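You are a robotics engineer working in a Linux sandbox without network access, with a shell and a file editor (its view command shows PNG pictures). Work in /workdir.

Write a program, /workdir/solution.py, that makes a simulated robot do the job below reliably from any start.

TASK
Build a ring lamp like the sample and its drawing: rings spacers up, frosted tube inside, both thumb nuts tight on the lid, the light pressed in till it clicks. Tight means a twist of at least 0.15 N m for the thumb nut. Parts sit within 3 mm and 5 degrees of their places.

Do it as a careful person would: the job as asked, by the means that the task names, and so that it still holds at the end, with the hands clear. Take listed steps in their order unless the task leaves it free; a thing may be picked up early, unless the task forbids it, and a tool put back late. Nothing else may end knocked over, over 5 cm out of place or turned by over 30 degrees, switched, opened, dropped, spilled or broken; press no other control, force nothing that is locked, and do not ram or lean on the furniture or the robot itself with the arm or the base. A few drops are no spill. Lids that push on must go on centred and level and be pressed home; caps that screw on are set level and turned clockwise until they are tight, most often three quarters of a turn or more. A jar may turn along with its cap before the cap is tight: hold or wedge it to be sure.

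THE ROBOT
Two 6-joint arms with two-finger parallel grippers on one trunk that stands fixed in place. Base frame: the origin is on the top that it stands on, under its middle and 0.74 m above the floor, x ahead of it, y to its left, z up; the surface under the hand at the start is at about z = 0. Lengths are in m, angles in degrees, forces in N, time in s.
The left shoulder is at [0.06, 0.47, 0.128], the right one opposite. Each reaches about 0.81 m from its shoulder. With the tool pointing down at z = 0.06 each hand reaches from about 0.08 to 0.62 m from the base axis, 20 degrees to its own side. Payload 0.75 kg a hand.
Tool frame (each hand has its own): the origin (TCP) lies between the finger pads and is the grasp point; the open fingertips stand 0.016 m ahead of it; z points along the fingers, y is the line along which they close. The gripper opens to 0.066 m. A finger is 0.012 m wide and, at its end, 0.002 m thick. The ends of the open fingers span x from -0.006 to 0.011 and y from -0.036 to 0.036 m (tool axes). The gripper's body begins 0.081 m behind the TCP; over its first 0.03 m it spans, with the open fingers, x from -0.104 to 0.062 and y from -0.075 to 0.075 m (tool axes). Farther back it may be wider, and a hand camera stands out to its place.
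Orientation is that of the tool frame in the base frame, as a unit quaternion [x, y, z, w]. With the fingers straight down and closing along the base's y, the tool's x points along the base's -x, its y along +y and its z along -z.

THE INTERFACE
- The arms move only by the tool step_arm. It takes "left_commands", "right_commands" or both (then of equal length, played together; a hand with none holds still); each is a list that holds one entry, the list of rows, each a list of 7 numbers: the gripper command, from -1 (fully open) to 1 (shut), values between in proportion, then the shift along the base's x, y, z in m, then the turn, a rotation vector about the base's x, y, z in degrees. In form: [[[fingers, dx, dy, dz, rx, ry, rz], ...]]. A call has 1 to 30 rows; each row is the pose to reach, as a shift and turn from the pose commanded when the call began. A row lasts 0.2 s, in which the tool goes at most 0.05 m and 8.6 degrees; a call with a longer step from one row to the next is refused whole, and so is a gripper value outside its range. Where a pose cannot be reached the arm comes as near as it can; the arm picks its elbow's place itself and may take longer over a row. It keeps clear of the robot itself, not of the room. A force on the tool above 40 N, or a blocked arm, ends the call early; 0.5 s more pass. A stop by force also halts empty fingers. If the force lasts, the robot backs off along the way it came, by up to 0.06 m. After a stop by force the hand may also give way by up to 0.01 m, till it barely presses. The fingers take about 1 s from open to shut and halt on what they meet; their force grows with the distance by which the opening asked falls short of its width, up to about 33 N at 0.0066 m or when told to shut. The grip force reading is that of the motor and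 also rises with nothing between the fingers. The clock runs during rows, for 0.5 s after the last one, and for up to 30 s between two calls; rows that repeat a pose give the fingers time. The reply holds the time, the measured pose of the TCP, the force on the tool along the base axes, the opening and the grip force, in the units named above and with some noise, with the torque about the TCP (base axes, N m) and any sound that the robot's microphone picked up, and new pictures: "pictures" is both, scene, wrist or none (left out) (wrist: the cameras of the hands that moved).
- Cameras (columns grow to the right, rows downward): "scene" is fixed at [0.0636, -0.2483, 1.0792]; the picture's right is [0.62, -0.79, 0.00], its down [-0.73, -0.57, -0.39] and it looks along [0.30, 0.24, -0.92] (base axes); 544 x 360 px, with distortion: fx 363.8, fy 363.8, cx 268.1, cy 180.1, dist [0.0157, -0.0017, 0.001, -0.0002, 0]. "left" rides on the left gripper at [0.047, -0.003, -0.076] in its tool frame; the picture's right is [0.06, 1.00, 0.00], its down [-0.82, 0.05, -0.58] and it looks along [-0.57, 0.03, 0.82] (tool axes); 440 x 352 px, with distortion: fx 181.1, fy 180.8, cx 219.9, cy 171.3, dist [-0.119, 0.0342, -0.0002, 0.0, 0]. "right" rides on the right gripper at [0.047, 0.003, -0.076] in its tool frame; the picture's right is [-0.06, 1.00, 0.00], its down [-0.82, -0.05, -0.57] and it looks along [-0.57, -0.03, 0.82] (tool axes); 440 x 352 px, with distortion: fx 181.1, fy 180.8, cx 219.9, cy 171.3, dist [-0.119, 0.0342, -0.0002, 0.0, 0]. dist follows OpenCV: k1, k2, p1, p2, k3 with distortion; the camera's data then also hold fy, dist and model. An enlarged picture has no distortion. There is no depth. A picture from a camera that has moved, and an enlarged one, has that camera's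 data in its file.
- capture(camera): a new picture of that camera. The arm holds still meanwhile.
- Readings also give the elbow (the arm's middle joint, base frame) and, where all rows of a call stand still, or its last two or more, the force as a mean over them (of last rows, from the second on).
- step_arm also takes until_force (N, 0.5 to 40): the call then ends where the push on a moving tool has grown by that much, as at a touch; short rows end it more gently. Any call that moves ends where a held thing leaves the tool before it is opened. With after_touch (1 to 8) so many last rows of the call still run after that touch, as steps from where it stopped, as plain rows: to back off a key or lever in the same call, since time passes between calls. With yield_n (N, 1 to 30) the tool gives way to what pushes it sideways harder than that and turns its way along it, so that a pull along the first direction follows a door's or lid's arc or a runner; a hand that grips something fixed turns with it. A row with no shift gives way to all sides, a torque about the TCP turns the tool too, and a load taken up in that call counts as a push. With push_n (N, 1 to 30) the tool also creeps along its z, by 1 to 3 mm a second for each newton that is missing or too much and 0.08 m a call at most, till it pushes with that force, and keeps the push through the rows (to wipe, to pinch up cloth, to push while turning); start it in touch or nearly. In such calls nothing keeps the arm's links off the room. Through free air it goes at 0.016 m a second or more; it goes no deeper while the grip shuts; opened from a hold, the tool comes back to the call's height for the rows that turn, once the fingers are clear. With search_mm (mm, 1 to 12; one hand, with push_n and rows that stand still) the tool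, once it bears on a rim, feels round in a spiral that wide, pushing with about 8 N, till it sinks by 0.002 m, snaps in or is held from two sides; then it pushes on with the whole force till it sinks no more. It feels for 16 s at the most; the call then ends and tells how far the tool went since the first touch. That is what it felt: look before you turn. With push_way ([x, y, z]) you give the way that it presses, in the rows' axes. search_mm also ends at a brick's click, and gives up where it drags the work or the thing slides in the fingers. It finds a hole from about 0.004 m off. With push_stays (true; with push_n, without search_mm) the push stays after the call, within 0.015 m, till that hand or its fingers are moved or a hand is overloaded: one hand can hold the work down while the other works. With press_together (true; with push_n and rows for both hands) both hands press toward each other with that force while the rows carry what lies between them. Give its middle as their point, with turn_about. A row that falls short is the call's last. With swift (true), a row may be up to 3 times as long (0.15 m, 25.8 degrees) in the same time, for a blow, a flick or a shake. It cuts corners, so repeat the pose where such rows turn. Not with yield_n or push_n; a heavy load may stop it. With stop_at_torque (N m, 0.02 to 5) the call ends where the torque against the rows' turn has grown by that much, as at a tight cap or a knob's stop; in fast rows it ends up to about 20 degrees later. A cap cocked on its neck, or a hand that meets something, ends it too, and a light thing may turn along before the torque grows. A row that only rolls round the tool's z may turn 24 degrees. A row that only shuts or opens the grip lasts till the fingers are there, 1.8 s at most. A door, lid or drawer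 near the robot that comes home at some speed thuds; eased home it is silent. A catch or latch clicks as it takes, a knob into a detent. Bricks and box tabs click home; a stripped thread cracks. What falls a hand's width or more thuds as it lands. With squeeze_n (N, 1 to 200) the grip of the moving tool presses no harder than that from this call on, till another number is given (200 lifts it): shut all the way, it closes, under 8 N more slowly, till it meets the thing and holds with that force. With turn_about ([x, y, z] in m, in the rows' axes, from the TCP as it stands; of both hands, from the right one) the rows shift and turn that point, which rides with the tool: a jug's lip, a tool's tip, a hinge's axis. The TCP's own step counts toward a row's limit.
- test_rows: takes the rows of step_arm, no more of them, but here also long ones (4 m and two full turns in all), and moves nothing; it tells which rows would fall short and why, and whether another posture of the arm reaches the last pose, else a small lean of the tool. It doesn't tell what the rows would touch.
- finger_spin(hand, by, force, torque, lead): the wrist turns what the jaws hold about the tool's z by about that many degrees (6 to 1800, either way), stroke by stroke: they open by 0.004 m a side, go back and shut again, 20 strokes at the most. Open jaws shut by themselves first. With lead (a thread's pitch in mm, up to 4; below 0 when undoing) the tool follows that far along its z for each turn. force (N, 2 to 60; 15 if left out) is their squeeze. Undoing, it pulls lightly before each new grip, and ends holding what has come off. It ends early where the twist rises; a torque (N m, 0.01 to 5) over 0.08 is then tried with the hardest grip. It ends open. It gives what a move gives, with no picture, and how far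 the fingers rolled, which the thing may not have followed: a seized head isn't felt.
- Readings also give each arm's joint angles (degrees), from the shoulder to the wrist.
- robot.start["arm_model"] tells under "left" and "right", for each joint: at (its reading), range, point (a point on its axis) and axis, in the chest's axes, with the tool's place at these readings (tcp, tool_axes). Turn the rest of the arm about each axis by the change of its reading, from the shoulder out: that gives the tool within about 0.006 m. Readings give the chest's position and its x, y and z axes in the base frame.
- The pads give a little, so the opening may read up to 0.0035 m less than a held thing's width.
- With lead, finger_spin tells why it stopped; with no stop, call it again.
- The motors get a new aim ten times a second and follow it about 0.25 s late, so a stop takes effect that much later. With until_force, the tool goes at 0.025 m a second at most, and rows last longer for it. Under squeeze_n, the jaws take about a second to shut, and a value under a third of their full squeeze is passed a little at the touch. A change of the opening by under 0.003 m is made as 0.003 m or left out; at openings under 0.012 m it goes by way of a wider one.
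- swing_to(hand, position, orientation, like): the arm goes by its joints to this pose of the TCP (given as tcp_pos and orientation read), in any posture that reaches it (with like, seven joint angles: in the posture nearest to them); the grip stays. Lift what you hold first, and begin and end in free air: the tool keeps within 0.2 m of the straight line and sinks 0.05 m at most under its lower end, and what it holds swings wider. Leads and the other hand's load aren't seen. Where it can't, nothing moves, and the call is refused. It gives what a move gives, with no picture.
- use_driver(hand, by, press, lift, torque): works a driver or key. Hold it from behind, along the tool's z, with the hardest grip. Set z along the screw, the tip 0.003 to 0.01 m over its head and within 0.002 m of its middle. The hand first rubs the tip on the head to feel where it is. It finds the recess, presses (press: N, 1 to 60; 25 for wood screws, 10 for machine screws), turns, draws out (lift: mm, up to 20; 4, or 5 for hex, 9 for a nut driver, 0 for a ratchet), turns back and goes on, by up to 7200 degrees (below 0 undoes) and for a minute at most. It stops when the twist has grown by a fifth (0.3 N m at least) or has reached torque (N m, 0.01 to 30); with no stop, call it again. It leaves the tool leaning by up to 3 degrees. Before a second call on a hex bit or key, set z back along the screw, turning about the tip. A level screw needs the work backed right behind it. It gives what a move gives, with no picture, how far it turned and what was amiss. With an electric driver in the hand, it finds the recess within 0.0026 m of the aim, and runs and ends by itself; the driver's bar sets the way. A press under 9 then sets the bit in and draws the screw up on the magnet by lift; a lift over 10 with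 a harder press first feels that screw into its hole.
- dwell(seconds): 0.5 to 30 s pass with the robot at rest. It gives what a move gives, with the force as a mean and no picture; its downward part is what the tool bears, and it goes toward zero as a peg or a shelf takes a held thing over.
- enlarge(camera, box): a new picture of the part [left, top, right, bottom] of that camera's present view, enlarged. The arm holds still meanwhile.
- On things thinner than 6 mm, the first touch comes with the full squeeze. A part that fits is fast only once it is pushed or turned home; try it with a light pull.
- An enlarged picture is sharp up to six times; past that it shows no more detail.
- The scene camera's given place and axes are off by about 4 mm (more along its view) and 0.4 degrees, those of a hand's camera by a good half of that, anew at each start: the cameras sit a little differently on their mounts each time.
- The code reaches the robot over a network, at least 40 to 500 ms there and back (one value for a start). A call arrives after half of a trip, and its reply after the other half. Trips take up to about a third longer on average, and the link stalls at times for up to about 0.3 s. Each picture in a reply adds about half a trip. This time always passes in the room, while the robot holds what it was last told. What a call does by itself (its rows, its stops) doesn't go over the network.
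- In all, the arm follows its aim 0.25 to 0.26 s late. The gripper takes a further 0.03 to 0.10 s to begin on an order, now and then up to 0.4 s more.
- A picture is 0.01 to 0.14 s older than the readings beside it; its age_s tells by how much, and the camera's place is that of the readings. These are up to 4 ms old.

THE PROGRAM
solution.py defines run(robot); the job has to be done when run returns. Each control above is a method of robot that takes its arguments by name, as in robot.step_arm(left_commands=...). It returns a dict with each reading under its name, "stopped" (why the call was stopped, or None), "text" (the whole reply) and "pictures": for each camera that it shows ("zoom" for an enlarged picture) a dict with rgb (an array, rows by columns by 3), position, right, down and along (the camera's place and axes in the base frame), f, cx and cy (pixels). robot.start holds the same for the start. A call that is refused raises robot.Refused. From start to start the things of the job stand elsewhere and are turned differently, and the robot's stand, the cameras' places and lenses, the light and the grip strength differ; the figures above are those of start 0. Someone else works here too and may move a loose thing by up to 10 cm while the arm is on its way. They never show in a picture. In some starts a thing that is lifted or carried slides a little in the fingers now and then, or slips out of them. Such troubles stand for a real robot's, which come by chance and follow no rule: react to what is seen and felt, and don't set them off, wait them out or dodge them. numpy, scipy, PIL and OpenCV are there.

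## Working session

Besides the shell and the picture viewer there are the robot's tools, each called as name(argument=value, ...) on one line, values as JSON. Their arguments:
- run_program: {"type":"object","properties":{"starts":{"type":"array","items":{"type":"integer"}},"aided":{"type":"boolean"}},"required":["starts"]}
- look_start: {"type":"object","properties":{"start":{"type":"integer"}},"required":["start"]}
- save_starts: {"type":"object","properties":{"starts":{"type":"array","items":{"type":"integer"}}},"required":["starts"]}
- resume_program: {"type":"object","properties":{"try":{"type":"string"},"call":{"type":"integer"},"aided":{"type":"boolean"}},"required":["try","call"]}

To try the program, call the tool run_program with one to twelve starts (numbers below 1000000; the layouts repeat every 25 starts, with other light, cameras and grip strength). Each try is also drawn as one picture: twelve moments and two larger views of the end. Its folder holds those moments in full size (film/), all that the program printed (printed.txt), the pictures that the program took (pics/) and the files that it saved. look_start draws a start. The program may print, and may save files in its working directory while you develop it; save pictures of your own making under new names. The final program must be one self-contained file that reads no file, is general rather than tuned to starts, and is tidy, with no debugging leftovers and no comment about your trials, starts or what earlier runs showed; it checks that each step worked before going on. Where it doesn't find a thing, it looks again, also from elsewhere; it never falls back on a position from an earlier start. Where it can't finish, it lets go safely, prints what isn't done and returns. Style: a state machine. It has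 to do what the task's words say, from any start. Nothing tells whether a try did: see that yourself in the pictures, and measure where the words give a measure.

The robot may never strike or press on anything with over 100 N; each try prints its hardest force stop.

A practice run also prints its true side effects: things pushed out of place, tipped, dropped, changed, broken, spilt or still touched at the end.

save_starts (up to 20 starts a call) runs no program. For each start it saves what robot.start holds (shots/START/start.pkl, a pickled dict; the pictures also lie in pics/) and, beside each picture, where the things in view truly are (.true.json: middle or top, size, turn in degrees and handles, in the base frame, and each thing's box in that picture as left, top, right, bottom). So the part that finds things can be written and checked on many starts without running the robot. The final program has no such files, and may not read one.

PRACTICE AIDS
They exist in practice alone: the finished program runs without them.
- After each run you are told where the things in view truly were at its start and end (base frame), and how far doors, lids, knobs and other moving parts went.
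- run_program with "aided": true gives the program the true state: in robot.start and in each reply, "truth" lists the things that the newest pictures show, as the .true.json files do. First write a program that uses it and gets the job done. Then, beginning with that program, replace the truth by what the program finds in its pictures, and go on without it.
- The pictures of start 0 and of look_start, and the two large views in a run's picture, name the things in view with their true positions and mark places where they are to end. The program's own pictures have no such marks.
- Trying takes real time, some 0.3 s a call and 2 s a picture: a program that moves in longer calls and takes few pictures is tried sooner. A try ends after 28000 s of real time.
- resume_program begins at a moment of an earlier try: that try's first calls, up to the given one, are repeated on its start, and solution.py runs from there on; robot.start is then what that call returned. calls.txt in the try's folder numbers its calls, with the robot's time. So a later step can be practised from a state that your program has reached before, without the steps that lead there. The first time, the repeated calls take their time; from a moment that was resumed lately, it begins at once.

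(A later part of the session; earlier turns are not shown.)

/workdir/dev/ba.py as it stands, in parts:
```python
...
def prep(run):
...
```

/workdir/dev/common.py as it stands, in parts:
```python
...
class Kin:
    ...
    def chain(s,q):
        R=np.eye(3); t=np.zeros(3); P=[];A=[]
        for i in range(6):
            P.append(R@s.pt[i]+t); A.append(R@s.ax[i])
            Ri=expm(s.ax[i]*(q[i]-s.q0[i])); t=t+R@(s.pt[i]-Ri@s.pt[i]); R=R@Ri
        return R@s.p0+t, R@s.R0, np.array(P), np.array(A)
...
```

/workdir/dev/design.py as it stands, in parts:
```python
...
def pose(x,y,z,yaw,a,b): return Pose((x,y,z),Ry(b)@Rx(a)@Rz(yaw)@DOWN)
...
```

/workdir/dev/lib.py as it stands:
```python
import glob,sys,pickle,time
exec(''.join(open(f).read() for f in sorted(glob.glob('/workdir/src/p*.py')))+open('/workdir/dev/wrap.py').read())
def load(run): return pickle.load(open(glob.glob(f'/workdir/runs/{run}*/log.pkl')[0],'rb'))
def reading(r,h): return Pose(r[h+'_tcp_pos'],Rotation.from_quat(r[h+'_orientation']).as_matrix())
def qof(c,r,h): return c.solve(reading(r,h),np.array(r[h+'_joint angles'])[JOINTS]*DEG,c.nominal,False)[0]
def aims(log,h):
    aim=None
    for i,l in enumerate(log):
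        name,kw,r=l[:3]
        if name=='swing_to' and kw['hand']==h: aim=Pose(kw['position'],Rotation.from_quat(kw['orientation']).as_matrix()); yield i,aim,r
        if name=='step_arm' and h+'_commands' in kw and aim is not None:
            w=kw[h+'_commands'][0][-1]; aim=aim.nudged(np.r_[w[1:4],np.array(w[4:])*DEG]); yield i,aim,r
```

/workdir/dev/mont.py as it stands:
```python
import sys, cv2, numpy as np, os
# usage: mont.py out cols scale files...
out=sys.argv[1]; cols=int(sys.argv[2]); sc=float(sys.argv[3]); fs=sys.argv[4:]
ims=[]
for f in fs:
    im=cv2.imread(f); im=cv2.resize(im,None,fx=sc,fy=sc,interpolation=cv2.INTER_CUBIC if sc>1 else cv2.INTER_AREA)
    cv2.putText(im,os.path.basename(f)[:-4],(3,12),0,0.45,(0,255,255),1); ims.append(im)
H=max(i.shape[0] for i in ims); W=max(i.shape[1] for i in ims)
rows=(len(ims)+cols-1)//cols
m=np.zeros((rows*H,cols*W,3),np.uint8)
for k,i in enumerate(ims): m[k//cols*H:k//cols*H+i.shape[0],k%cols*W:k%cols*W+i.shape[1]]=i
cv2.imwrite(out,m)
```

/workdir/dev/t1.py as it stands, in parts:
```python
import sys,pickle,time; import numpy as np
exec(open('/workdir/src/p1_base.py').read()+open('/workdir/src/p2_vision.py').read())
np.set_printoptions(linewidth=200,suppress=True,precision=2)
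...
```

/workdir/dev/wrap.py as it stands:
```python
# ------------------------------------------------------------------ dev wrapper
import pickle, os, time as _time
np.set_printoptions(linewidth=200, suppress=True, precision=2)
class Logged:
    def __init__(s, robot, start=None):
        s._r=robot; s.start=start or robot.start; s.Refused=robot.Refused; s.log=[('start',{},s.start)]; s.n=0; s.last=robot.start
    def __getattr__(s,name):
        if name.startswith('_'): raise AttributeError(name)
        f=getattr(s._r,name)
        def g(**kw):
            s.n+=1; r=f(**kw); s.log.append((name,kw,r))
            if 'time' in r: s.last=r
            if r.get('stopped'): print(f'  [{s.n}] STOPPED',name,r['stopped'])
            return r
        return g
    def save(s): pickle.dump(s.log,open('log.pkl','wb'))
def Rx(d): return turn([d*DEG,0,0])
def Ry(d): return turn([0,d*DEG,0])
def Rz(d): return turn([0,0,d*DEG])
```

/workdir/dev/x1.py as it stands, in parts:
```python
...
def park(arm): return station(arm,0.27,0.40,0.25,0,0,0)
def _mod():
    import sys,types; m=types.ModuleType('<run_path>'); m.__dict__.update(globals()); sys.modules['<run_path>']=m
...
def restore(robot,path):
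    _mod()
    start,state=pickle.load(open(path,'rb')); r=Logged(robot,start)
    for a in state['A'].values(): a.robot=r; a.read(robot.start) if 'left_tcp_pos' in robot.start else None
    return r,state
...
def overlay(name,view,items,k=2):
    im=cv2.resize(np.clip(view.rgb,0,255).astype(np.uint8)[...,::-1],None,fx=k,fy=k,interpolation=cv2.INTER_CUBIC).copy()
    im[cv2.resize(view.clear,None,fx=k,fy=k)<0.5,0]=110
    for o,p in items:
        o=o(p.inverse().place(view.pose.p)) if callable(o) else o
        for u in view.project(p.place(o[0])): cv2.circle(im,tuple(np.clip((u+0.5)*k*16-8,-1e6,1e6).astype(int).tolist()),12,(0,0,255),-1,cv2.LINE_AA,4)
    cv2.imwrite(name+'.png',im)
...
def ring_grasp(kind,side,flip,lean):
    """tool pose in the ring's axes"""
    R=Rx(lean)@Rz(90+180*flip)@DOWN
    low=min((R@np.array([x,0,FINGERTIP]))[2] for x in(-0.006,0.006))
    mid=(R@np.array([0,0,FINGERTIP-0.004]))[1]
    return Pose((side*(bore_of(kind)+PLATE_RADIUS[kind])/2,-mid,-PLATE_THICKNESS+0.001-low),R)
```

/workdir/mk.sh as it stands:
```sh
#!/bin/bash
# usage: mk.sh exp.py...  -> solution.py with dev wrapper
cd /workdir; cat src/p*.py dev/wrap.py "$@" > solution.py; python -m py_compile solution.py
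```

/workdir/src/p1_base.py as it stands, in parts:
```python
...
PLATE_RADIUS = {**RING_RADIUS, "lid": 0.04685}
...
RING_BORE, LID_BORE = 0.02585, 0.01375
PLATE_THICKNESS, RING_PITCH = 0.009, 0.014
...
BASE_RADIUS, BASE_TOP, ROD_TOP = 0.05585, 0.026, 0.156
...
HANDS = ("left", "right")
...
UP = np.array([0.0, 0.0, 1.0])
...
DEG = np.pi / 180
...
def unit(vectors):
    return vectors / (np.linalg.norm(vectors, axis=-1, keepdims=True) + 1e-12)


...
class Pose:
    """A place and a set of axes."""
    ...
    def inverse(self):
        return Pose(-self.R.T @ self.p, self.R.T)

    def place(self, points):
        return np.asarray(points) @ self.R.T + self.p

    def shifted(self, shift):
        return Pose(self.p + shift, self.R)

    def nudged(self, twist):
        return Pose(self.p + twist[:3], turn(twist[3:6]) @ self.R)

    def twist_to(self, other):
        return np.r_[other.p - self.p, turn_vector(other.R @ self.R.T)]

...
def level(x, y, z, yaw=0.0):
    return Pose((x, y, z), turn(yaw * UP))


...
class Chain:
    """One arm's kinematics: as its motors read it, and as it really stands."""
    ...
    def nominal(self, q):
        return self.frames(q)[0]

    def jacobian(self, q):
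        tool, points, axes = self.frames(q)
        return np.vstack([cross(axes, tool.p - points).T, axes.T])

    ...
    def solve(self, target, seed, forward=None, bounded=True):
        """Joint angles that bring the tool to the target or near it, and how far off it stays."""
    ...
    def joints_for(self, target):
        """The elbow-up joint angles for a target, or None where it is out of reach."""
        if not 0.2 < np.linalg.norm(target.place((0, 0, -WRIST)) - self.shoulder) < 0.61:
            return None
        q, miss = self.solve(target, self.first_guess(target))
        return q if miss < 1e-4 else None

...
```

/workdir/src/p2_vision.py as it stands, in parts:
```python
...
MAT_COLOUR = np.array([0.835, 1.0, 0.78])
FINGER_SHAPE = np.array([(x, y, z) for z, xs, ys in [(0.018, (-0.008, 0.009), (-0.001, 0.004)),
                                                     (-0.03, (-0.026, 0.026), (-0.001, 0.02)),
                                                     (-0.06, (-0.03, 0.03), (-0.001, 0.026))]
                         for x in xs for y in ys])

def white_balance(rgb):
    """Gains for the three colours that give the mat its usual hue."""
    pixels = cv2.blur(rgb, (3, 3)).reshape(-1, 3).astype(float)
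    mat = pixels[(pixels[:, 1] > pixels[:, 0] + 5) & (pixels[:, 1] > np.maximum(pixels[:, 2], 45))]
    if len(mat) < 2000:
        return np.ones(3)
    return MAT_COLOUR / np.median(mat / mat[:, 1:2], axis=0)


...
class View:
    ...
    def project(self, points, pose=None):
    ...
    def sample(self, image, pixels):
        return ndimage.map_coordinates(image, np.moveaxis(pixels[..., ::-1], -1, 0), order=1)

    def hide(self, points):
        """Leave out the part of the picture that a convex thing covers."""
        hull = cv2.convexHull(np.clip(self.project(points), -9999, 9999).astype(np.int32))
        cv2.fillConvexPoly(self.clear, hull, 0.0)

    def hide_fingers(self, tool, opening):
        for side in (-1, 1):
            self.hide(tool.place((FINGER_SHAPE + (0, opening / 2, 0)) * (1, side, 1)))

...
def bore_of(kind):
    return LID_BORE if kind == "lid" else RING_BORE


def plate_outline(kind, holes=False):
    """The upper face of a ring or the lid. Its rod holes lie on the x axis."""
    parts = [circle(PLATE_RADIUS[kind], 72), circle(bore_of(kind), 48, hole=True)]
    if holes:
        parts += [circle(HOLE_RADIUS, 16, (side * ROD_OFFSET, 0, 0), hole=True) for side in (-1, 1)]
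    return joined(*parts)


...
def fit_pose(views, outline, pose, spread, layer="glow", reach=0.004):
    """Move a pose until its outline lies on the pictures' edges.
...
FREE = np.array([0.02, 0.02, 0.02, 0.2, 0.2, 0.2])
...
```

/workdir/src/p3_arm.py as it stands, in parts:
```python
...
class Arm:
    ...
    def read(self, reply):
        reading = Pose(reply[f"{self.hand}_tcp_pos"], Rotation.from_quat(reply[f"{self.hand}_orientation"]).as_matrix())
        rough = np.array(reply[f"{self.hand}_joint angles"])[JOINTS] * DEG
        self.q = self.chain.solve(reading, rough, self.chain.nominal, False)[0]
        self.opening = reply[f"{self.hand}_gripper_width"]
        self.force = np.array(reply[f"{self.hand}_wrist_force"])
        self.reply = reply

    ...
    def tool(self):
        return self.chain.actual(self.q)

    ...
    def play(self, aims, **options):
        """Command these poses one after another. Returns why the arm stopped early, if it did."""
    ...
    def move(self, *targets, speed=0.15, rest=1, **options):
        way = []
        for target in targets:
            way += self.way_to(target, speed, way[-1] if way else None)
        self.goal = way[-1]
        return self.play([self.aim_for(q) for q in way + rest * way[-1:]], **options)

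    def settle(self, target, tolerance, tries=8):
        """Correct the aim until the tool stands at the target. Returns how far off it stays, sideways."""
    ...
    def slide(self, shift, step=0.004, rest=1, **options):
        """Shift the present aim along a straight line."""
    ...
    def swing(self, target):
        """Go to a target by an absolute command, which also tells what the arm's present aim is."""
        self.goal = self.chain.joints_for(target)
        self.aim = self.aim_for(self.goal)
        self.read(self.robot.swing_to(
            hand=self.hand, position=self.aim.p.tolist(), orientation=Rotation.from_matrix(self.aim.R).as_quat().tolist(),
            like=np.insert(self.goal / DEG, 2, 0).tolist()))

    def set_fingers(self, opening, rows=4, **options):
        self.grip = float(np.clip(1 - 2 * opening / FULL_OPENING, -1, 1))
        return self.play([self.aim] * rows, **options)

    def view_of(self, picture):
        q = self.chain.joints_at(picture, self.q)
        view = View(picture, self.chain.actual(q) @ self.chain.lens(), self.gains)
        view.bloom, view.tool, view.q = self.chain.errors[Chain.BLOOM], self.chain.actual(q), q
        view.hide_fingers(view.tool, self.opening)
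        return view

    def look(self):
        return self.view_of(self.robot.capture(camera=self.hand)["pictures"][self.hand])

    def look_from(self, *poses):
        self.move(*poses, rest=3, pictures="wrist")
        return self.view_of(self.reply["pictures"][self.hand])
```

```bash
cd /workdir; cat >> dev/x1.py <<'EOF'
def plan_ring(a,kind,ring,lamp,leans=(0,10,20),flips=(0,1)):
    best=[]
    for side,flip,lean,half in itertools.product((-1,1),flips,sorted({s*l for l in leans for s in(-1,1)}),(0,1)):
        g=ring_grasp(kind,side,flip,lean); seat=lamp@level(0,0,0.155,half*np.pi)
        Q=[a.chain.joints_for(p) for p in (ring@g,(ring@g).shifted(0.06*UP),seat@g)]
        if any(q is None for q in Q): continue
        best.append((min(min(q[2] for q in Q)/DEG,50)-0.3*abs(lean)-0.02*max(abs(q[5]) for q in Q)/DEG,side,flip,lean,half,np.round(Q[2]/DEG)))
    return sorted(best,key=lambda b:-b[0])
def pick_ring(a,kind,ring,g):
    wall=PLATE_RADIUS[kind]-bore_of(kind)
    a.grip=1-2*min(wall+0.018,0.066)/0.066
    a.move(Pose((ring@g).p*[1,1,0]+[0,0,0.2],(ring@g).R),speed=0.2)
    v=a.look_from((ring@g).shifted(0.05*UP))
    f=fit_pose([v],plate_outline(kind,True),ring,[0.02,0.02,0.004,0.02,0.02,0.1]); print('seen',(ring.twist_to(f.pose)*np.repeat([1e3,1/DEG],3)),f.share,f.count); overlay('look'+kind+a.hand,v,[(plate_outline(kind,True),f.pose)])
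    T=f.pose@g
    a.move(T.shifted(0.012*UP)); a.settle(T.shifted(0.012*UP),0.0015); a.slide(-0.012*UP); a.settle(T,0.0015,2); print('at grasp',a.tool.twist_to(T)*np.repeat([1e3,1/DEG],3))
    a.set_fingers(0,rows=7); print('opening',a.opening,a.tool.twist_to(T)*np.repeat([1e3,1/DEG],3))
    a.move(T.shifted(0.03*UP),Pose(T.p*[1,1,0]+[0,0,0.2],T.R))
def measure(a,kind,held,name=None):
    v=a.look(); f=fit_pose([v],plate_outline(kind,True),v.tool@held,FREE)
    if name: overlay(name,v,[(plate_outline(kind,True),f.pose)])
    return v.tool.inverse()@f.pose,f
U=np.repeat([1e3,1/DEG],3)
EOF
cat > dev/e8.py <<'EOF'
def run(robot):
    r,S=restore(robot,'/workdir/runs/012_start8/ck_survey.pkl')
    try:
        A=S['A']
        for h,kind in (('left','small'),('right','medium')):
            a=A[h]; lamp=S['lamp'][h]; ring=[p for k,p in S['plates'] if k==kind and p.p[1]*a.side>0][0]
            P=plan_ring(a,kind,ring,lamp); print(P[:3]); _,side,flip,lean,half,_=P[0]; g=ring_grasp(kind,side,flip,lean)
            pick_ring(a,kind,ring,g); held=g.inverse()
            top=lambda gap: lamp@level(0,0,ROD_TOP-BASE_TOP+PLATE_THICKNESS+gap,half*np.pi)
            a.move(top(0.02)@g,rest=2)
            h2,f=measure(a,kind,held,'held'+h); print('held',held.twist_to(h2)*U,f.share,f.count); held=h2
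            T=top(0.005)@held.inverse(); a.move(T); print('settle',a.settle(T,0.0005,12))
            for k in range(12):
                a.slide(-0.002*UP); print(k,top(0).twist_to(a.tool@held)*U,a.force)
            h2,f=measure(a,kind,held,'in'+h); print('held',held.twist_to(h2)*U,f.share,f.count)
            A['left' if h=='right' else 'right'].look(); r.capture(camera='scene')
            if top(0).twist_to(a.tool@h2)[2]<-0.008:
                for k in range(7):
                    a.slide(-0.01*UP); print(k,top(0).twist_to(a.tool@held)*U,a.force)
                a.set_fingers(PLATE_RADIUS[kind]-RING_BORE+0.012,rows=6); a.slide(0.11*UP,step=0.02); a.move(park(a))
            else: break
    finally:
        r.save()
EOF
./mk.sh dev/x1.py dev/e8.py
```

```text
(no output)
```

resume_program(try="012_start8", call=36, aided=true)

```text
start 8: the program ran to its end; ended at 267 s after 75 calls; force stops 0; side effects: rl ring6 is still touched; picture: runs/013_start8/film.png
truly, at the start (base frame, m): lamp base middle [0.368, 0.035, 0.078], turned -92.0 degrees; frosted tube middle [0.41, -0.469, 0.055], turned -96.0 degrees; lamp lid middle [0.236, 0.474, 0.005], turned -13.0 degrees; small lamp ring middle [0.189, -0.142, 0.007], turned -75.0 degrees; medium lamp ring middle [0.275, 0.33, 0.007], turned -130.0 degrees; large lamp ring middle [0.452, -0.139, 0.007], turned -71.0 degrees; widest lamp ring middle [0.43, 0.2, 0.007], turned -20.0 degrees; widest lamp ring middle [0.259, -0.305, 0.007], turned -95.0 degrees; large lamp ring middle [0.44, 0.404, 0.007], turned -41.0 degrees; medium lamp ring middle [0.548, -0.32, 0.007], turned -108.0 degrees; small lamp ring middle [0.22, 0.175, 0.007], turned -161.0 degrees; thumb nut middle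 [0.192, 0.061, 0.008], turned -129.0 degrees; thumb nut middle [0.24, -0.044, 0.008], turned -79.0 degrees; lamp light middle [0.477, -0.015, 0.018], turned -75.0 degrees
truly, at the end (base frame, m): lamp base middle [0.368, 0.035, 0.078], turned -92.0 degrees; frosted tube middle [0.41, -0.469, 0.055], turned -96.0 degrees; lamp lid middle [0.236, 0.474, 0.005], turned -13.0 degrees; small lamp ring middle [0.189, -0.142, 0.007], turned -75.0 degrees; medium lamp ring middle [0.275, 0.33, 0.007], turned -130.0 degrees; large lamp ring middle [0.452, -0.139, 0.007], turned -71.0 degrees; widest lamp ring middle [0.43, 0.2, 0.007], turned -20.0 degrees; widest lamp ring middle [0.259, -0.305, 0.007], turned -95.0 degrees; large lamp ring middle [0.44, 0.404, 0.007], turned -41.0 degrees; medium lamp ring middle [0.37, 0.037, 0.164], turned -93.0 degrees; small lamp ring middle [0.368, 0.035, 0.033], turned -92.0 degrees; thumb nut middle [0.192, 0.061, 0.008], turned -129.0 degrees; thumb nut middle [0.24, -0.044, 0.008], turned -79.0 degrees; lamp light middle [0.477, -0.015, 0.018], turned -75.0 degrees
12  4.89 -0.13 -0.14  0.25] [ 1.6 -3.1  2. ]
1 [ 0.3   0.13  1.29 -0.13 -0.14  0.25] [ 1.6 -2.7  1.8]
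2 [ 0.1   0.56 -3.48 -0.02 -0.14  0.24] [ 2.7 -5.9  2.2]
3 [ 0.29  0.37 -5.47 -0.02 -0.02  0.24] [ 3.5 -5.9  2.8]
4 [-0.01  0.28 -8.37 -0.02 -0.02  0.24] [ 4.4 -6.2  3.2]
5 [-0.01  0.3  -8.55  0.1  -0.02  0.24] [ 0.8 -2.1  1.8]
6 [  0.29   0.51 -11.64   0.1   -0.02   0.24] [ 2.7 -5.   2.7]
7 [  0.29   0.32 -13.44   0.1   -0.02   0.24] [ 2.2 -4.6  3.1]
8 [  0.6    0.   -13.68  -0.02  -0.14   0.24] [ 2.2 -3.1  3. ]
9 [  0.5    0.32 -16.38  -0.02  -0.14   0.24] [ 2.2 -4.   1.8]
10 [  0.8    0.02 -16.48  -0.02  -0.14   0.24] [ 0.  -0.5  1.6]
11 [  0.5   -0.19 -17.51  -0.13  -0.14   0.24] [-1.1 -0.6  2.9]
held [ 0.09  0.14  0.11  0.51  0.23 -0.05] 0.5584415584415584 43
0 [  0.5   -0.67 -25.63  -0.25  -0.13   0.23] [-0.5 -1.7  2.7]
1 [  0.4    0.39 -38.7   -0.13  -0.13   0.22] [ 0.9 -3.4  2.9]
2 [  0.21   0.4  -46.65  -0.36  -0.25   0.22] [-0.2 -0.3  3. ]
3 [  0.7   -0.16 -55.82  -0.25  -0.13   0.22] [-0.1 -1.4  2.9]
4 [  0.61   0.08 -66.02  -0.25  -0.25   0.21] [ 0.4 -1.3  1.9]
5 [  0.61  -1.09 -75.31  -0.25  -0.13   0.21] [-1.3  0.   2.6]
6 [  0.6   -0.86 -84.94  -0.36  -0.13   0.2 ] [-0.4 -0.9  2.7]
[(np.float64(37.340971099309016), -1, 1, -20, 0, array([ 64.,  37.,  45., -19.,  91.,  69.])), (np.float64(36.127612102931394), -1, 0, -20, 0, array([  64.,   37.,   45.,  -19.,   91., -111.])), (np.float64(25.960559161745778), -1, 1, -10, 0, array([ 60.,  44.,  30., -10., 102.,  64.]))]
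seen [-0.03  0.7  -0.15 -0.02 -0.05  0.54] 0.8074074074074075 109
at grasp [-0.02 -1.03 -2.61 -0.28  0.02 -0.08]
opening 0.0265 [-0.61 -0.44 -1.6  -0.02  0.2  -0.05]
held [ 1.27 -0.78  1.99 -0.51 -0.3  -0.41] 0.684931506849315 50
settle 0.0008332955944976518
0 [ 0.71  1.29  8.94  0.73 -0.34  0.03] [-0.6  0.6  0.2]
1 [ 1.18  1.59  7.55  0.75 -0.34 -0.08] [3.6 6.7 2.8]
2 [ 1.09  2.01  3.02  0.72 -0.33  0.14] [4.  8.  1.8]
3 [ 1.14  1.79  0.95  0.63 -0.21  0.  ] [3.7 8.4 2.7]
4 [ 1.33  1.8  -0.26  0.75 -0.44 -0.09] [ 5.  11.4  6.8]
5 [ 1.3   1.74 -0.1   0.98 -0.45 -0.06] [4.8 9.9 7.3]
6 [ 1.4   1.76 -0.01  1.08 -0.57 -0.04] [ 4.3 10.1  8. ]
7 [ 1.49  1.78  0.17  1.31 -0.81 -0.11] [3.8 7.5 8.6]
8 [ 1.5   1.8   0.25  1.42 -0.95 -0.1 ] [ 3.2  7.4 10.1]
9 [ 1.58  1.73  0.31  1.64 -1.07 -0.06] [ 3.2  7.9 11.3]
10 [ 1.65  1.76  0.49  1.88 -1.2  -0.14] [ 1.9  6.5 11.1]
11 [ 1.75  1.88  0.58  1.98 -1.31 -0.12] [ 1.8  6.4 12.4]
held [ 0.01 -0.01 -0.1   0.2  -0.2   0.19] 0.6756756756756757 50
```

```bash
cd /workdir; head -12 runs/013_start8/printed.txt; cd runs/013_start8; python ../../dev/mont.py ../../out/z.png 3 0.6 looksmallleft.png heldleft.png inleft.png lookmediumright.png heldright.png inright.png
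```

```text
[(np.float64(48.97366577441994), 1, 1, 0, 0, array([52., 31., 52.,  0., 96., 51.])), (np.float64(47.42707797983991), -1, 1, 0, 1, array([  52.,   31.,   52.,    0.,   96., -129.])), (np.float64(46.67521742725624), 1, 0, 0, 0, array([  52.,   31.,   52.,    0.,   96., -129.]))]
seen [ 0.03  0.27 -0.03 -0.09  0.19 -0.23] 0.7967479674796748 98
at grasp [-0.58  0.66  1.29  0.24  0.19  0.02]
opening 0.0195 [-1.77 -0.34  1.09  0.4   0.21  0.43]
held [ 0.62 -0.62 -1.61 -0.26  0.24 -0.56] 0.6794871794871795 53
settle 0.00012954084328381895
0 [ 0.2   0.12  4.89 -0.13 -0.14  0.25] [ 1.6 -3.1  2. ]
1 [ 0.3   0.13  1.29 -0.13 -0.14  0.25] [ 1.6 -2.7  1.8]
2 [ 0.1   0.56 -3.48 -0.02 -0.14  0.24] [ 2.7 -5.9  2.2]
3 [ 0.29  0.37 -5.47 -0.02 -0.02  0.24] [ 3.5 -5.9  2.8]
4 [-0.01  0.28 -8.37 -0.02 -0.02  0.24] [ 4.4 -6.2  3.2]
5 [-0.01  0.3  -8.55  0.1  -0.02  0.24] [ 0.8 -2.1  1.8]
```

View /workdir/out/z.png

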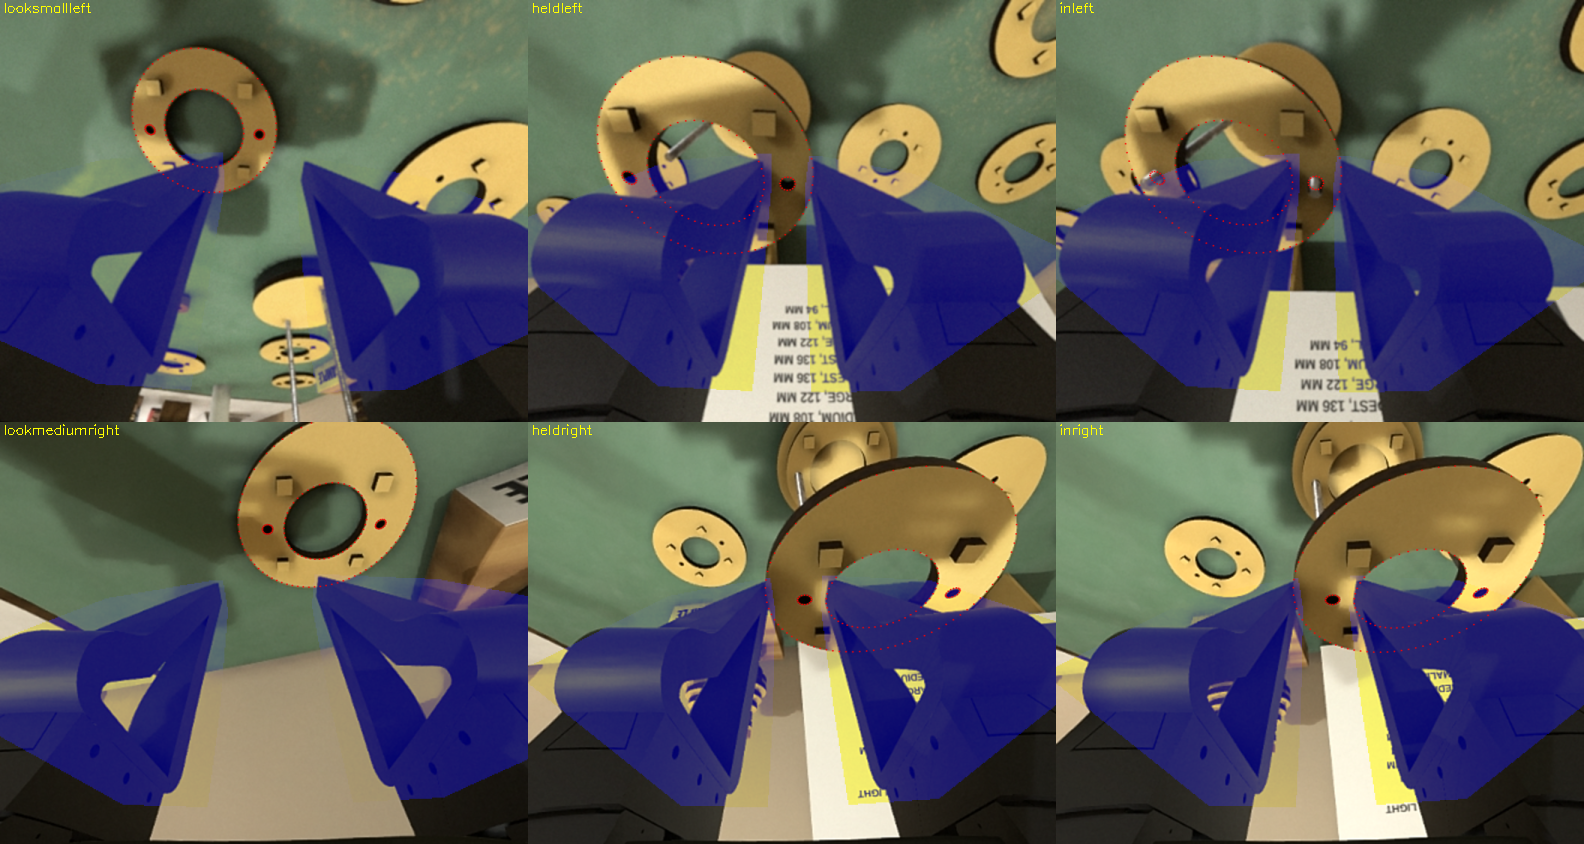

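```bash
cd /workdir; cat > dev/a8.py <<'EOF'
exec(open('/workdir/dev/lib.py').read())
def seq(log,h):
    aim=None; out=[]
    for l in log:
        name,kw,r=l[:3]
        if name=='swing_to' and kw['hand']==h: aim=Pose(kw['position'],Rotation.from_quat(kw['orientation']).as_matrix()); out.append(([aim],r))
        if name=='step_arm' and h+'_commands' in kw and aim is not None:
            rows=[aim.nudged(np.r_[w[1:4],np.array(w[4:])*DEG]) for w in kw[h+'_commands'][0]]; aim=rows[-1]; out.append((rows,r))
    return out
def ik(c,T,q,lam,w,tp,tr):
    W=np.array([1,1,1,w,w,w])
    for it in range(60):
        e=c.nominal(q).twist_to(T)
        if np.linalg.norm(e[:3])<tp and np.linalg.norm(e[3:])<tr: break
        J=c.jacobian(q)*W[:,None]; q=q+J.T@np.linalg.solve(J@J.T+lam**2*np.eye(6),e*W)
    return q
for run in ('008_start8','007_start8'):
    log=load(run); h='left'; c=Chain(log[0][2],h); S=seq(log,h); Q=np.array([qof(c,r,h) for _,r in S]); F=np.array([r[h+'_wrist_force'] for _,r in S])
    def score(A):
        X=np.c_[(Q-A)/DEG,np.ones(len(Q))][1:]; B=np.linalg.lstsq(X,F[1:],rcond=None)[0]; return (F[1:]-X@B).std(0)
    print(run,'exact',score(np.array([c.solve(rows[-1],q,c.nominal,False)[0] for (rows,_),q in zip(S,Q)])),F.std(0))
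    R=[]
    for lam,w,tp,tr in itertools.product((0.01,0.05,0.1),(0.3,1),(0.0005,0.001,0.002),(0.005,0.01,0.02)):
        q=Q[0]; A=[]
        for rows,_ in S:
            for T in rows: q=ik(c,T,q,lam,w,tp,tr)
            A.append(q)
        R.append((np.linalg.norm(score(np.array(A))),'prev',lam,w,tp,tr))
        R.append((np.linalg.norm(score(np.array([ik(c,rows[-1],q,lam,w,tp,tr) for (rows,_),q in zip(S,Q)]))),'meas',lam,w,tp,tr))
    for x in sorted(R)[:5]: print(x)
EOF
python dev/a8.py
```

```text
008_start8 exact [1.19 1.43 0.76] [2.74 3.65 2.11]
(np.float64(2.014198295006671), 'prev', 0.01, 1, 0.0005, 0.005)
(np.float64(2.014198295006671), 'prev', 0.01, 1, 0.0005, 0.01)
(np.float64(2.014198295006671), 'prev', 0.01, 1, 0.0005, 0.02)
(np.float64(2.014760791563178), 'prev', 0.01, 0.3, 0.0005, 0.005)
(np.float64(2.014760791563178), 'prev', 0.01, 0.3, 0.0005, 0.01)
007_start8 exact [1.93 2.37 1.32] [2.94 3.71 1.94]
(np.float64(3.311605360360408), 'prev', 0.05, 1, 0.0005, 0.005)
(np.float64(3.311605360360408), 'prev', 0.05, 1, 0.0005, 0.01)
(np.float64(3.311605360360408), 'prev', 0.05, 1, 0.0005, 0.02)
(np.float64(3.3127840507318354), 'prev', 0.05, 0.3, 0.0005, 0.005)
(np.float64(3.3127840507318354), 'prev', 0.05, 0.3, 0.0005, 0.01)
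```

```bash
cd /workdir; cat > dev/e9.py <<'EOF'
def run(robot):
    r,S=restore(robot,'/workdir/runs/012_start8/ck_survey.pkl'); rng=np.random.default_rng(0)
    try:
        A=S['A']
        for h,kind in (('right','medium'),):
            a=A[h]; lamp=S['lamp'][h]; ring=[p for k,p in S['plates'] if k==kind and p.p[1]*a.side>0][0]
            P=plan_ring(a,kind,ring,lamp); _,side,flip,lean,half,_=P[0]; g=ring_grasp(kind,side,flip,lean)
            pick_ring(a,kind,ring,g); held=g.inverse()
            top=lambda gap: lamp@level(0,0,ROD_TOP-BASE_TOP+PLATE_THICKNESS+gap,half*np.pi)
            a.move(top(0.02)@g,rest=2)
            held,f=measure(a,kind,held); T=top(0.005)@held.inverse()
            err=lambda: top(0).twist_to(a.tool@held)*U
            print('swing repeat')
            for k in range(6):
                a.swing(T.shifted(0.01*UP)); a.swing(T); print(err(),a.force)
            print('step repeat')
            for k in range(6):
                a.move(T.shifted(0.01*UP)); a.move(T); print(err(),a.force)
            for k in range(14):
                off=np.r_[rng.normal(0,0.001,2),0]
                a.move(T.shifted(off)); a.settle(T.shifted(off),0.001,3); e0=err()
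                a.slide(-(e0[2]*1e-3+0.007)*UP,step=0.002); e1=err(); out=[]
                for j in range(8):
                    e=err()
                    if e[2]<-2.5: break
                    a.play([a.aim.shifted([-e[0]*1e-3,-e[1]*1e-3,-0.0005])]*2); out.append(err()[:3].round(1).tolist())
                print(k,e0[:3],e1,out); a.slide(0.018*UP)
            h2,f=measure(a,kind,held); print(held.twist_to(h2)*U)
    finally:
        r.save()
EOF
./mk.sh dev/x1.py dev/e9.py
```

```text
(no output)
```

resume_program(try="012_start8", call=36, aided=true)

```text
start 8: the program ran to its end; ended at 351 s after 146 calls; force stops 0; side effects: rl ring6 is still touched; picture: runs/014_start8/film.png
truly, at the start (base frame, m): lamp base middle [0.368, 0.035, 0.078], turned -92.0 degrees; frosted tube middle [0.41, -0.469, 0.055], turned -96.0 degrees; lamp lid middle [0.236, 0.474, 0.005], turned -13.0 degrees; small lamp ring middle [0.189, -0.142, 0.007], turned -75.0 degrees; medium lamp ring middle [0.275, 0.33, 0.007], turned -130.0 degrees; large lamp ring middle [0.452, -0.139, 0.007], turned -71.0 degrees; widest lamp ring middle [0.43, 0.2, 0.007], turned -20.0 degrees; widest lamp ring middle [0.259, -0.305, 0.007], turned -95.0 degrees; large lamp ring middle [0.44, 0.404, 0.007], turned -41.0 degrees; medium lamp ring middle [0.548, -0.32, 0.007], turned -108.0 degrees; small lamp ring middle [0.22, 0.175, 0.007], turned -161.0 degrees; thumb nut middle [0.192, 0.061, 0.008], turned -129.0 degrees; thumb nut middle [0.24, -0.044, 0.008], turned -79.0 degrees; lamp light middle [0.477, -0.015, 0.018], turned -75.0 degrees
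truly, at the end (base frame, m): lamp base middle [0.368, 0.034, 0.078], turned -93.0 degrees; frosted tube middle [0.41, -0.469, 0.055], turned -96.0 degrees; lamp lid middle [0.236, 0.474, 0.005], turned -13.0 degrees; small lamp ring middle [0.189, -0.142, 0.007], turned -75.0 degrees; medium lamp ring middle [0.275, 0.33, 0.007], turned -130.0 degrees; large lamp ring middle [0.452, -0.139, 0.007], turned -71.0 degrees; widest lamp ring middle [0.43, 0.2, 0.007], turned -20.0 degrees; widest lamp ring middle [0.259, -0.305, 0.007], turned -95.0 degrees; large lamp ring middle [0.44, 0.404, 0.007], turned -41.0 degrees; medium lamp ring middle [0.367, 0.032, 0.173], turned -93.0 degrees; small lamp ring middle [0.22, 0.175, 0.007], turned -161.0 degrees; thumb nut middle [0.192, 0.061, 0.008], turned -129.0 degrees; thumb nut middle [0.24, -0.044, 0.008], turned -79.0 degrees; lamp light middle [0.477, -0.015, 0.018], turned -75.0 degrees
seen [-0.11  0.64 -0.23  0.07  0.06  0.34] 0.837037037037037 113
at grasp [-0.59 -1.25 -0.72 -0.1   0.58 -0.41]
opening 0.0265 [-0.1  -0.26  0.3   0.11  0.19 -0.01]
swing repeat
[ 1.36 -0.01 11.04  0.44 -0.2  -0.02] [2.9 5.3 2.6]
[ 1.17  0.3  11.82  0.54 -0.32 -0.01] [2.9 5.2 3.7]
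[ 1.26  0.3  11.02  0.54 -0.32 -0.01] [2.9 5.6 3.1]
[ 1.05  0.51 11.52  0.55 -0.21 -0.01] [3.3 5.  2.5]
[ 0.67 -0.14  8.46  0.2  -0.08  0.05] [4.4 7.7 3.1]
[ 0.96  0.27  9.36  0.32 -0.2  -0.04] [2.9 7.  2.6]
step repeat
[ 0.38 -0.37  8.19  0.1  -0.18 -0.08] [3.9 8.8 2.9]
[ 0.49  0.18 10.14  0.31 -0.2   0.07] [4.2 7.5 3. ]
[ 0.65  0.36  3.77  0.09 -0.07  0.03] [4.8 9.5 3.3]
[ 0.37  0.55  6.08  0.09 -0.07  0.03] [3.9 9.  2.1]
[ 0.6   0.68 10.15  0.3  -0.2   0.07] [2.9 6.4 3. ]
[ 0.3   0.87  6.45  0.17 -0.19  0.16] [3.9 7.4 3.2]
0 [0.3  0.77 6.25] [ 0.09 -0.02 -4.58  0.18 -0.18  0.15] []
1 [0.7  1.59 5.28] [ 1.87  3.81 -0.16  0.85 -0.34  0.26] [[1.2, 2.8, 0.3], [-0.5, -0.7, -8.3]]
2 [ 0.11 -0.26  4.78] [ 0.88  2.23 -0.1   0.37 -0.44  0.3 ] [[0.9, 2.3, 0.1], [-1.1, -0.9, -4.8]]
3 [0.34 0.83 4.31] [ 1.18  2.77 -0.23  0.63 -0.21  0.23] [[0.9, 2.6, 0.1], [-1.0, -1.2, -5.1]]
4 [-0.52 -1.56  6.76] [ -0.94  -0.77 -12.43  -0.28   0.08   0.18] []
5 [-0.66  0.26  4.95] [-0.52 -0.15 -7.54 -0.16  0.18  0.2 ] []
6 [-2.36  0.51  2.51] [-2.25  0.69  0.12  0.44 -0.19 -0.04] [[-2.3, 0.7, 0.1], [-2.1, 0.6, -0.3], [-2.1, 0.6, -0.2], [-2.1, 0.6, -0.3], [1.3, -1.1, -0.2], [1.2, -1.0, -0.2], [1.1, -1.0, -0.3], [1.1, -1.0, -0.3]]
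7 [-2.37 -1.22  2.52] [-0.99  0.8  -0.3   0.51 -0.55  0.09] [[-1.0, 0.9, -0.3], [-1.1, 0.8, -0.3], [-1.1, 0.8, -0.2], [-1.0, 0.9, -0.2], [-1.0, 1.0, -0.1], [-0.9, 1.0, 0.0], [-1.1, 0.9, 0.1], [-1.0, 0.8, 0.2]]
8 [-1.02  1.16  4.97] [-0.1   2.65 -0.11  0.74 -0.79  0.01] [[-0.3, 2.6, 0.1], [-0.8, 1.8, 0.1], [-1.2, -1.8, -3.2]]
9 [-0.72  1.88  3.96] [-0.21  2.16 -0.35  0.73 -0.46  0.24] [[-0.3, 2.1, -0.2], [-0.4, 1.9, -0.1], [-0.9, 1.2, 0.2], [-0.9, 1.0, 0.2], [-0.9, 1.0, 0.3], [-0.9, 0.4, 0.3], [-0.5, -2.5, -5.6]]
10 [-1.49  1.94  3.2 ] [ 0.27  5.48 -0.3   0.47 -0.32  0.44] [[-0.7, 2.8, 0.2], [-1.6, 1.0, 0.1], [-1.2, -1.7, -3.9]]
11 [-0.9   1.28  7.05] [-0.68  2.03 -0.11  0.62 -0.67  0.11] [[-0.8, 2.0, 0.0], [-1.1, 1.8, 0.3], [-1.6, 1.1, 0.3], [-1.8, 0.7, 0.4], [-0.9, -1.7, -3.8]]
12 [0.84 0.43 5.61] [ 1.32  2.82  0.09  0.92 -0.48  0.5 ] [[0.7, 1.2, 0.3], [-1.3, -1.8, -4.2]]
13 [-0.66 -0.32  4.61] [-0.26 -0.74 -8.15  0.09 -0.17  0.01] []
[ 0.02  0.   -0.32 -0.01 -1.2   0.27]
```

```bash
cd /workdir; head -20 runs/014*/printed.txt
```

```text
seen [-0.11  0.64 -0.23  0.07  0.06  0.34] 0.837037037037037 113
at grasp [-0.59 -1.25 -0.72 -0.1   0.58 -0.41]
opening 0.0265 [-0.1  -0.26  0.3   0.11  0.19 -0.01]
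swing repeat
[ 1.36 -0.01 11.04  0.44 -0.2  -0.02] [2.9 5.3 2.6]
[ 1.17  0.3  11.82  0.54 -0.32 -0.01] [2.9 5.2 3.7]
[ 1.26  0.3  11.02  0.54 -0.32 -0.01] [2.9 5.6 3.1]
[ 1.05  0.51 11.52  0.55 -0.21 -0.01] [3.3 5.  2.5]
[ 0.67 -0.14  8.46  0.2  -0.08  0.05] [4.4 7.7 3.1]
[ 0.96  0.27  9.36  0.32 -0.2  -0.04] [2.9 7.  2.6]
step repeat
[ 0.38 -0.37  8.19  0.1  -0.18 -0.08] [3.9 8.8 2.9]
[ 0.49  0.18 10.14  0.31 -0.2   0.07] [4.2 7.5 3. ]
[ 0.65  0.36  3.77  0.09 -0.07  0.03] [4.8 9.5 3.3]
[ 0.37  0.55  6.08  0.09 -0.07  0.03] [3.9 9.  2.1]
[ 0.6   0.68 10.15  0.3  -0.2   0.07] [2.9 6.4 3. ]
[ 0.3   0.87  6.45  0.17 -0.19  0.16] [3.9 7.4 3.2]
0 [0.3  0.77 6.25] [ 0.09 -0.02 -4.58  0.18 -0.18  0.15] []
1 [0.7  1.59 5.28] [ 1.87  3.81 -0.16  0.85 -0.34  0.26] [[1.2, 2.8, 0.3], [-0.5, -0.7, -8.3]]
2 [ 0.11 -0.26  4.78] [ 0.88  2.23 -0.1   0.37 -0.44  0.3 ] [[0.9, 2.3, 0.1], [-1.1, -0.9, -4.8]]
```

```bash
cd /workdir; cat > dev/fm.py <<'EOF'
exec(open('/workdir/dev/lib.py').read()+open('/workdir/dev/x1.py').read()); _mod()
start,S=pickle.load(open('runs/012_start8/ck_survey.pkl','rb')); log=load('013')
def shape(rows): return np.array([(x,y,z) for z,xs,ys in rows for x in xs for y in ys])
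SH=[shape([(0.0175,(-0.007,0.007),(-0.001,0.003)),(-0.05,(-0.02,0.019),(-0.001,0.024))]),shape([(-0.045,(-0.02,0.018),(0.015,0.045)),(-0.07,(-0.02,0.02),(0.0,0.045))])]
ims=[]; op={}
for name,kw,r in log[1:]:
    for h in HANDS:
        if h+'_gripper_width' in r: op[h]=r[h+'_gripper_width']
        if h in r.get('pictures',{}):
            a=S['A'][h]; a.opening=op[h]; v=a.view_of(r['pictures'][h]); im=cv2.resize((255*(v.rgb/255).clip(0,1)**0.5).astype(np.uint8)[...,::-1],None,fx=2,fy=2,interpolation=cv2.INTER_CUBIC).copy()
            for sh in SH:
              for side in(-1,1):
                hull=cv2.convexHull((v.project(v.tool.place((sh+(0,op[h]/2,0))*(1,side,1)))*2).astype(np.int32)); cv2.polylines(im,[hull],True,(0,0,255),1)
            ims.append(im[200:])
cv2.imwrite('out/z.png',np.vstack([np.hstack([ims[0],ims[1]]),np.hstack([ims[4],ims[5]])]))
EOF
python dev/fm.py
```

```text
(no output)
```

View /workdir/out/z.png

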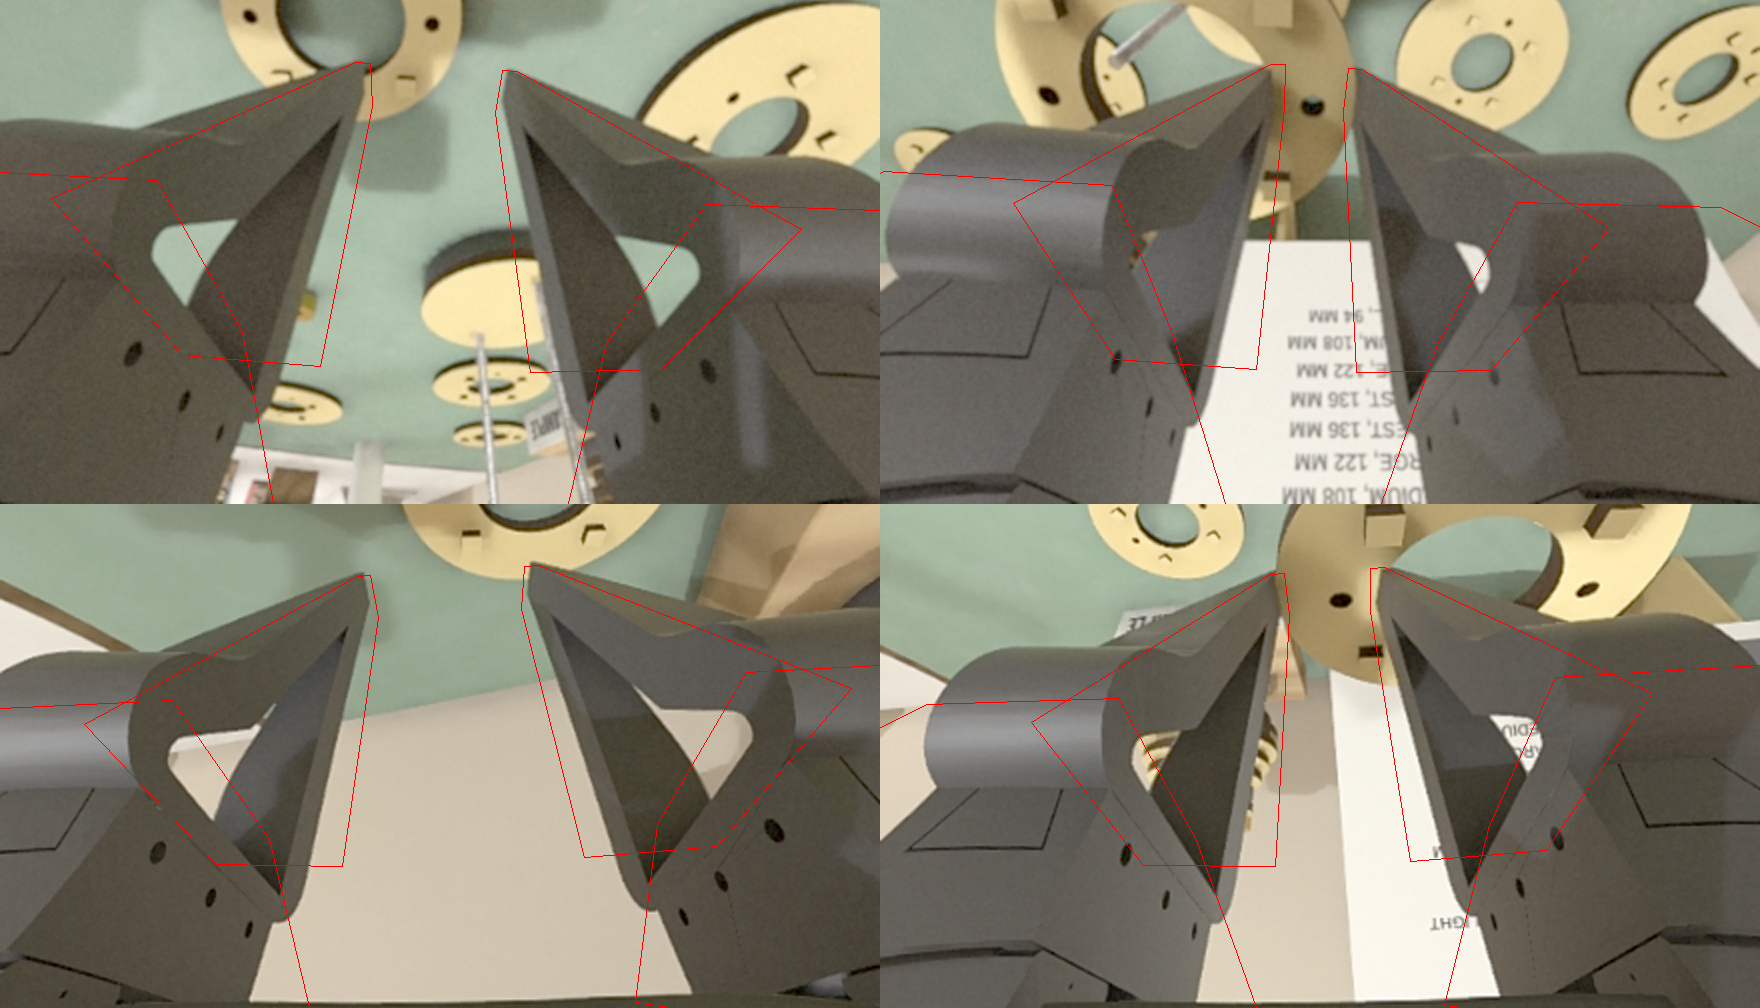

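```bash
cd /workdir; python - <<'EOF'
s=open('src/p2_vision.py').read()
old=s[s.index("FINGER_SHAPE = "):s.index("def white_balance")]
s=s.replace(old,'''

def loft(*sections):
    """The corners of a convex body, from sections given as (z, x span, y span)."""
    return np.array([(x, y, z) for z, xs, ys in sections for x in xs for y in ys])


FINGER_PARTS = [loft((0.0175, (-0.007, 0.007), (-0.001, 0.003)), (-0.06, (-0.022, 0.0235), (0.001, 0.026))),
                loft((-0.045, (-0.02, 0.026), (0.018, 0.045)), (-0.07, (-0.02, 0.026), (0.001, 0.045)))]


''')
s=s.replace('''        for side in (-1, 1):
            self.hide(tool.place((FINGER_SHAPE + (0, opening / 2, 0)) * (1, side, 1)))''','''        for part, side in itertools.product(FINGER_PARTS, (-1, 1)):
            self.hide(tool.place((part + (0, opening / 2, 0)) * (1, side, 1)))''')
s=s.replace("0.78])\n\n\n\ndef loft","0.78])\n\n\ndef loft")
open('src/p2_vision.py','w').write(s)
EOF
cat > dev/tb.py <<'EOF'
__name__='x'; exec(open('/workdir/dev/ba.py').read())
rows=[]
for run,tube in (('012_start8',(0.409,-0.469)),('012_start2',(0.328,-0.311)),('011_start16',(0.514,-0.358))):
    ch,S=prep(run); ims=[]
    for s in S:
        v=s.view; u=v.project(np.array([[*tube,0.055]]))[0]
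        if v.sample(v.clear,u[None])[0]>0.5 and unit(v.pose.p-[*tube,0.055])[2]>0.45:
            ims.append(cv2.resize(cv2.getRectSubPix(np.clip(v.rgb,0,255).astype(np.uint8),(130,130),tuple(map(float,u))),None,fx=2,fy=2,interpolation=cv2.INTER_CUBIC)[...,::-1])
    print(len(ims)); rows.append(np.hstack((ims+[0*ims[0]]*6)[:6]))
cv2.imwrite('out/z.png',np.vstack(rows))
EOF
python dev/tb.py
```

```text
0.9947643979057592
6
0.9086799276672695
11
0.9970859640602234
6
```

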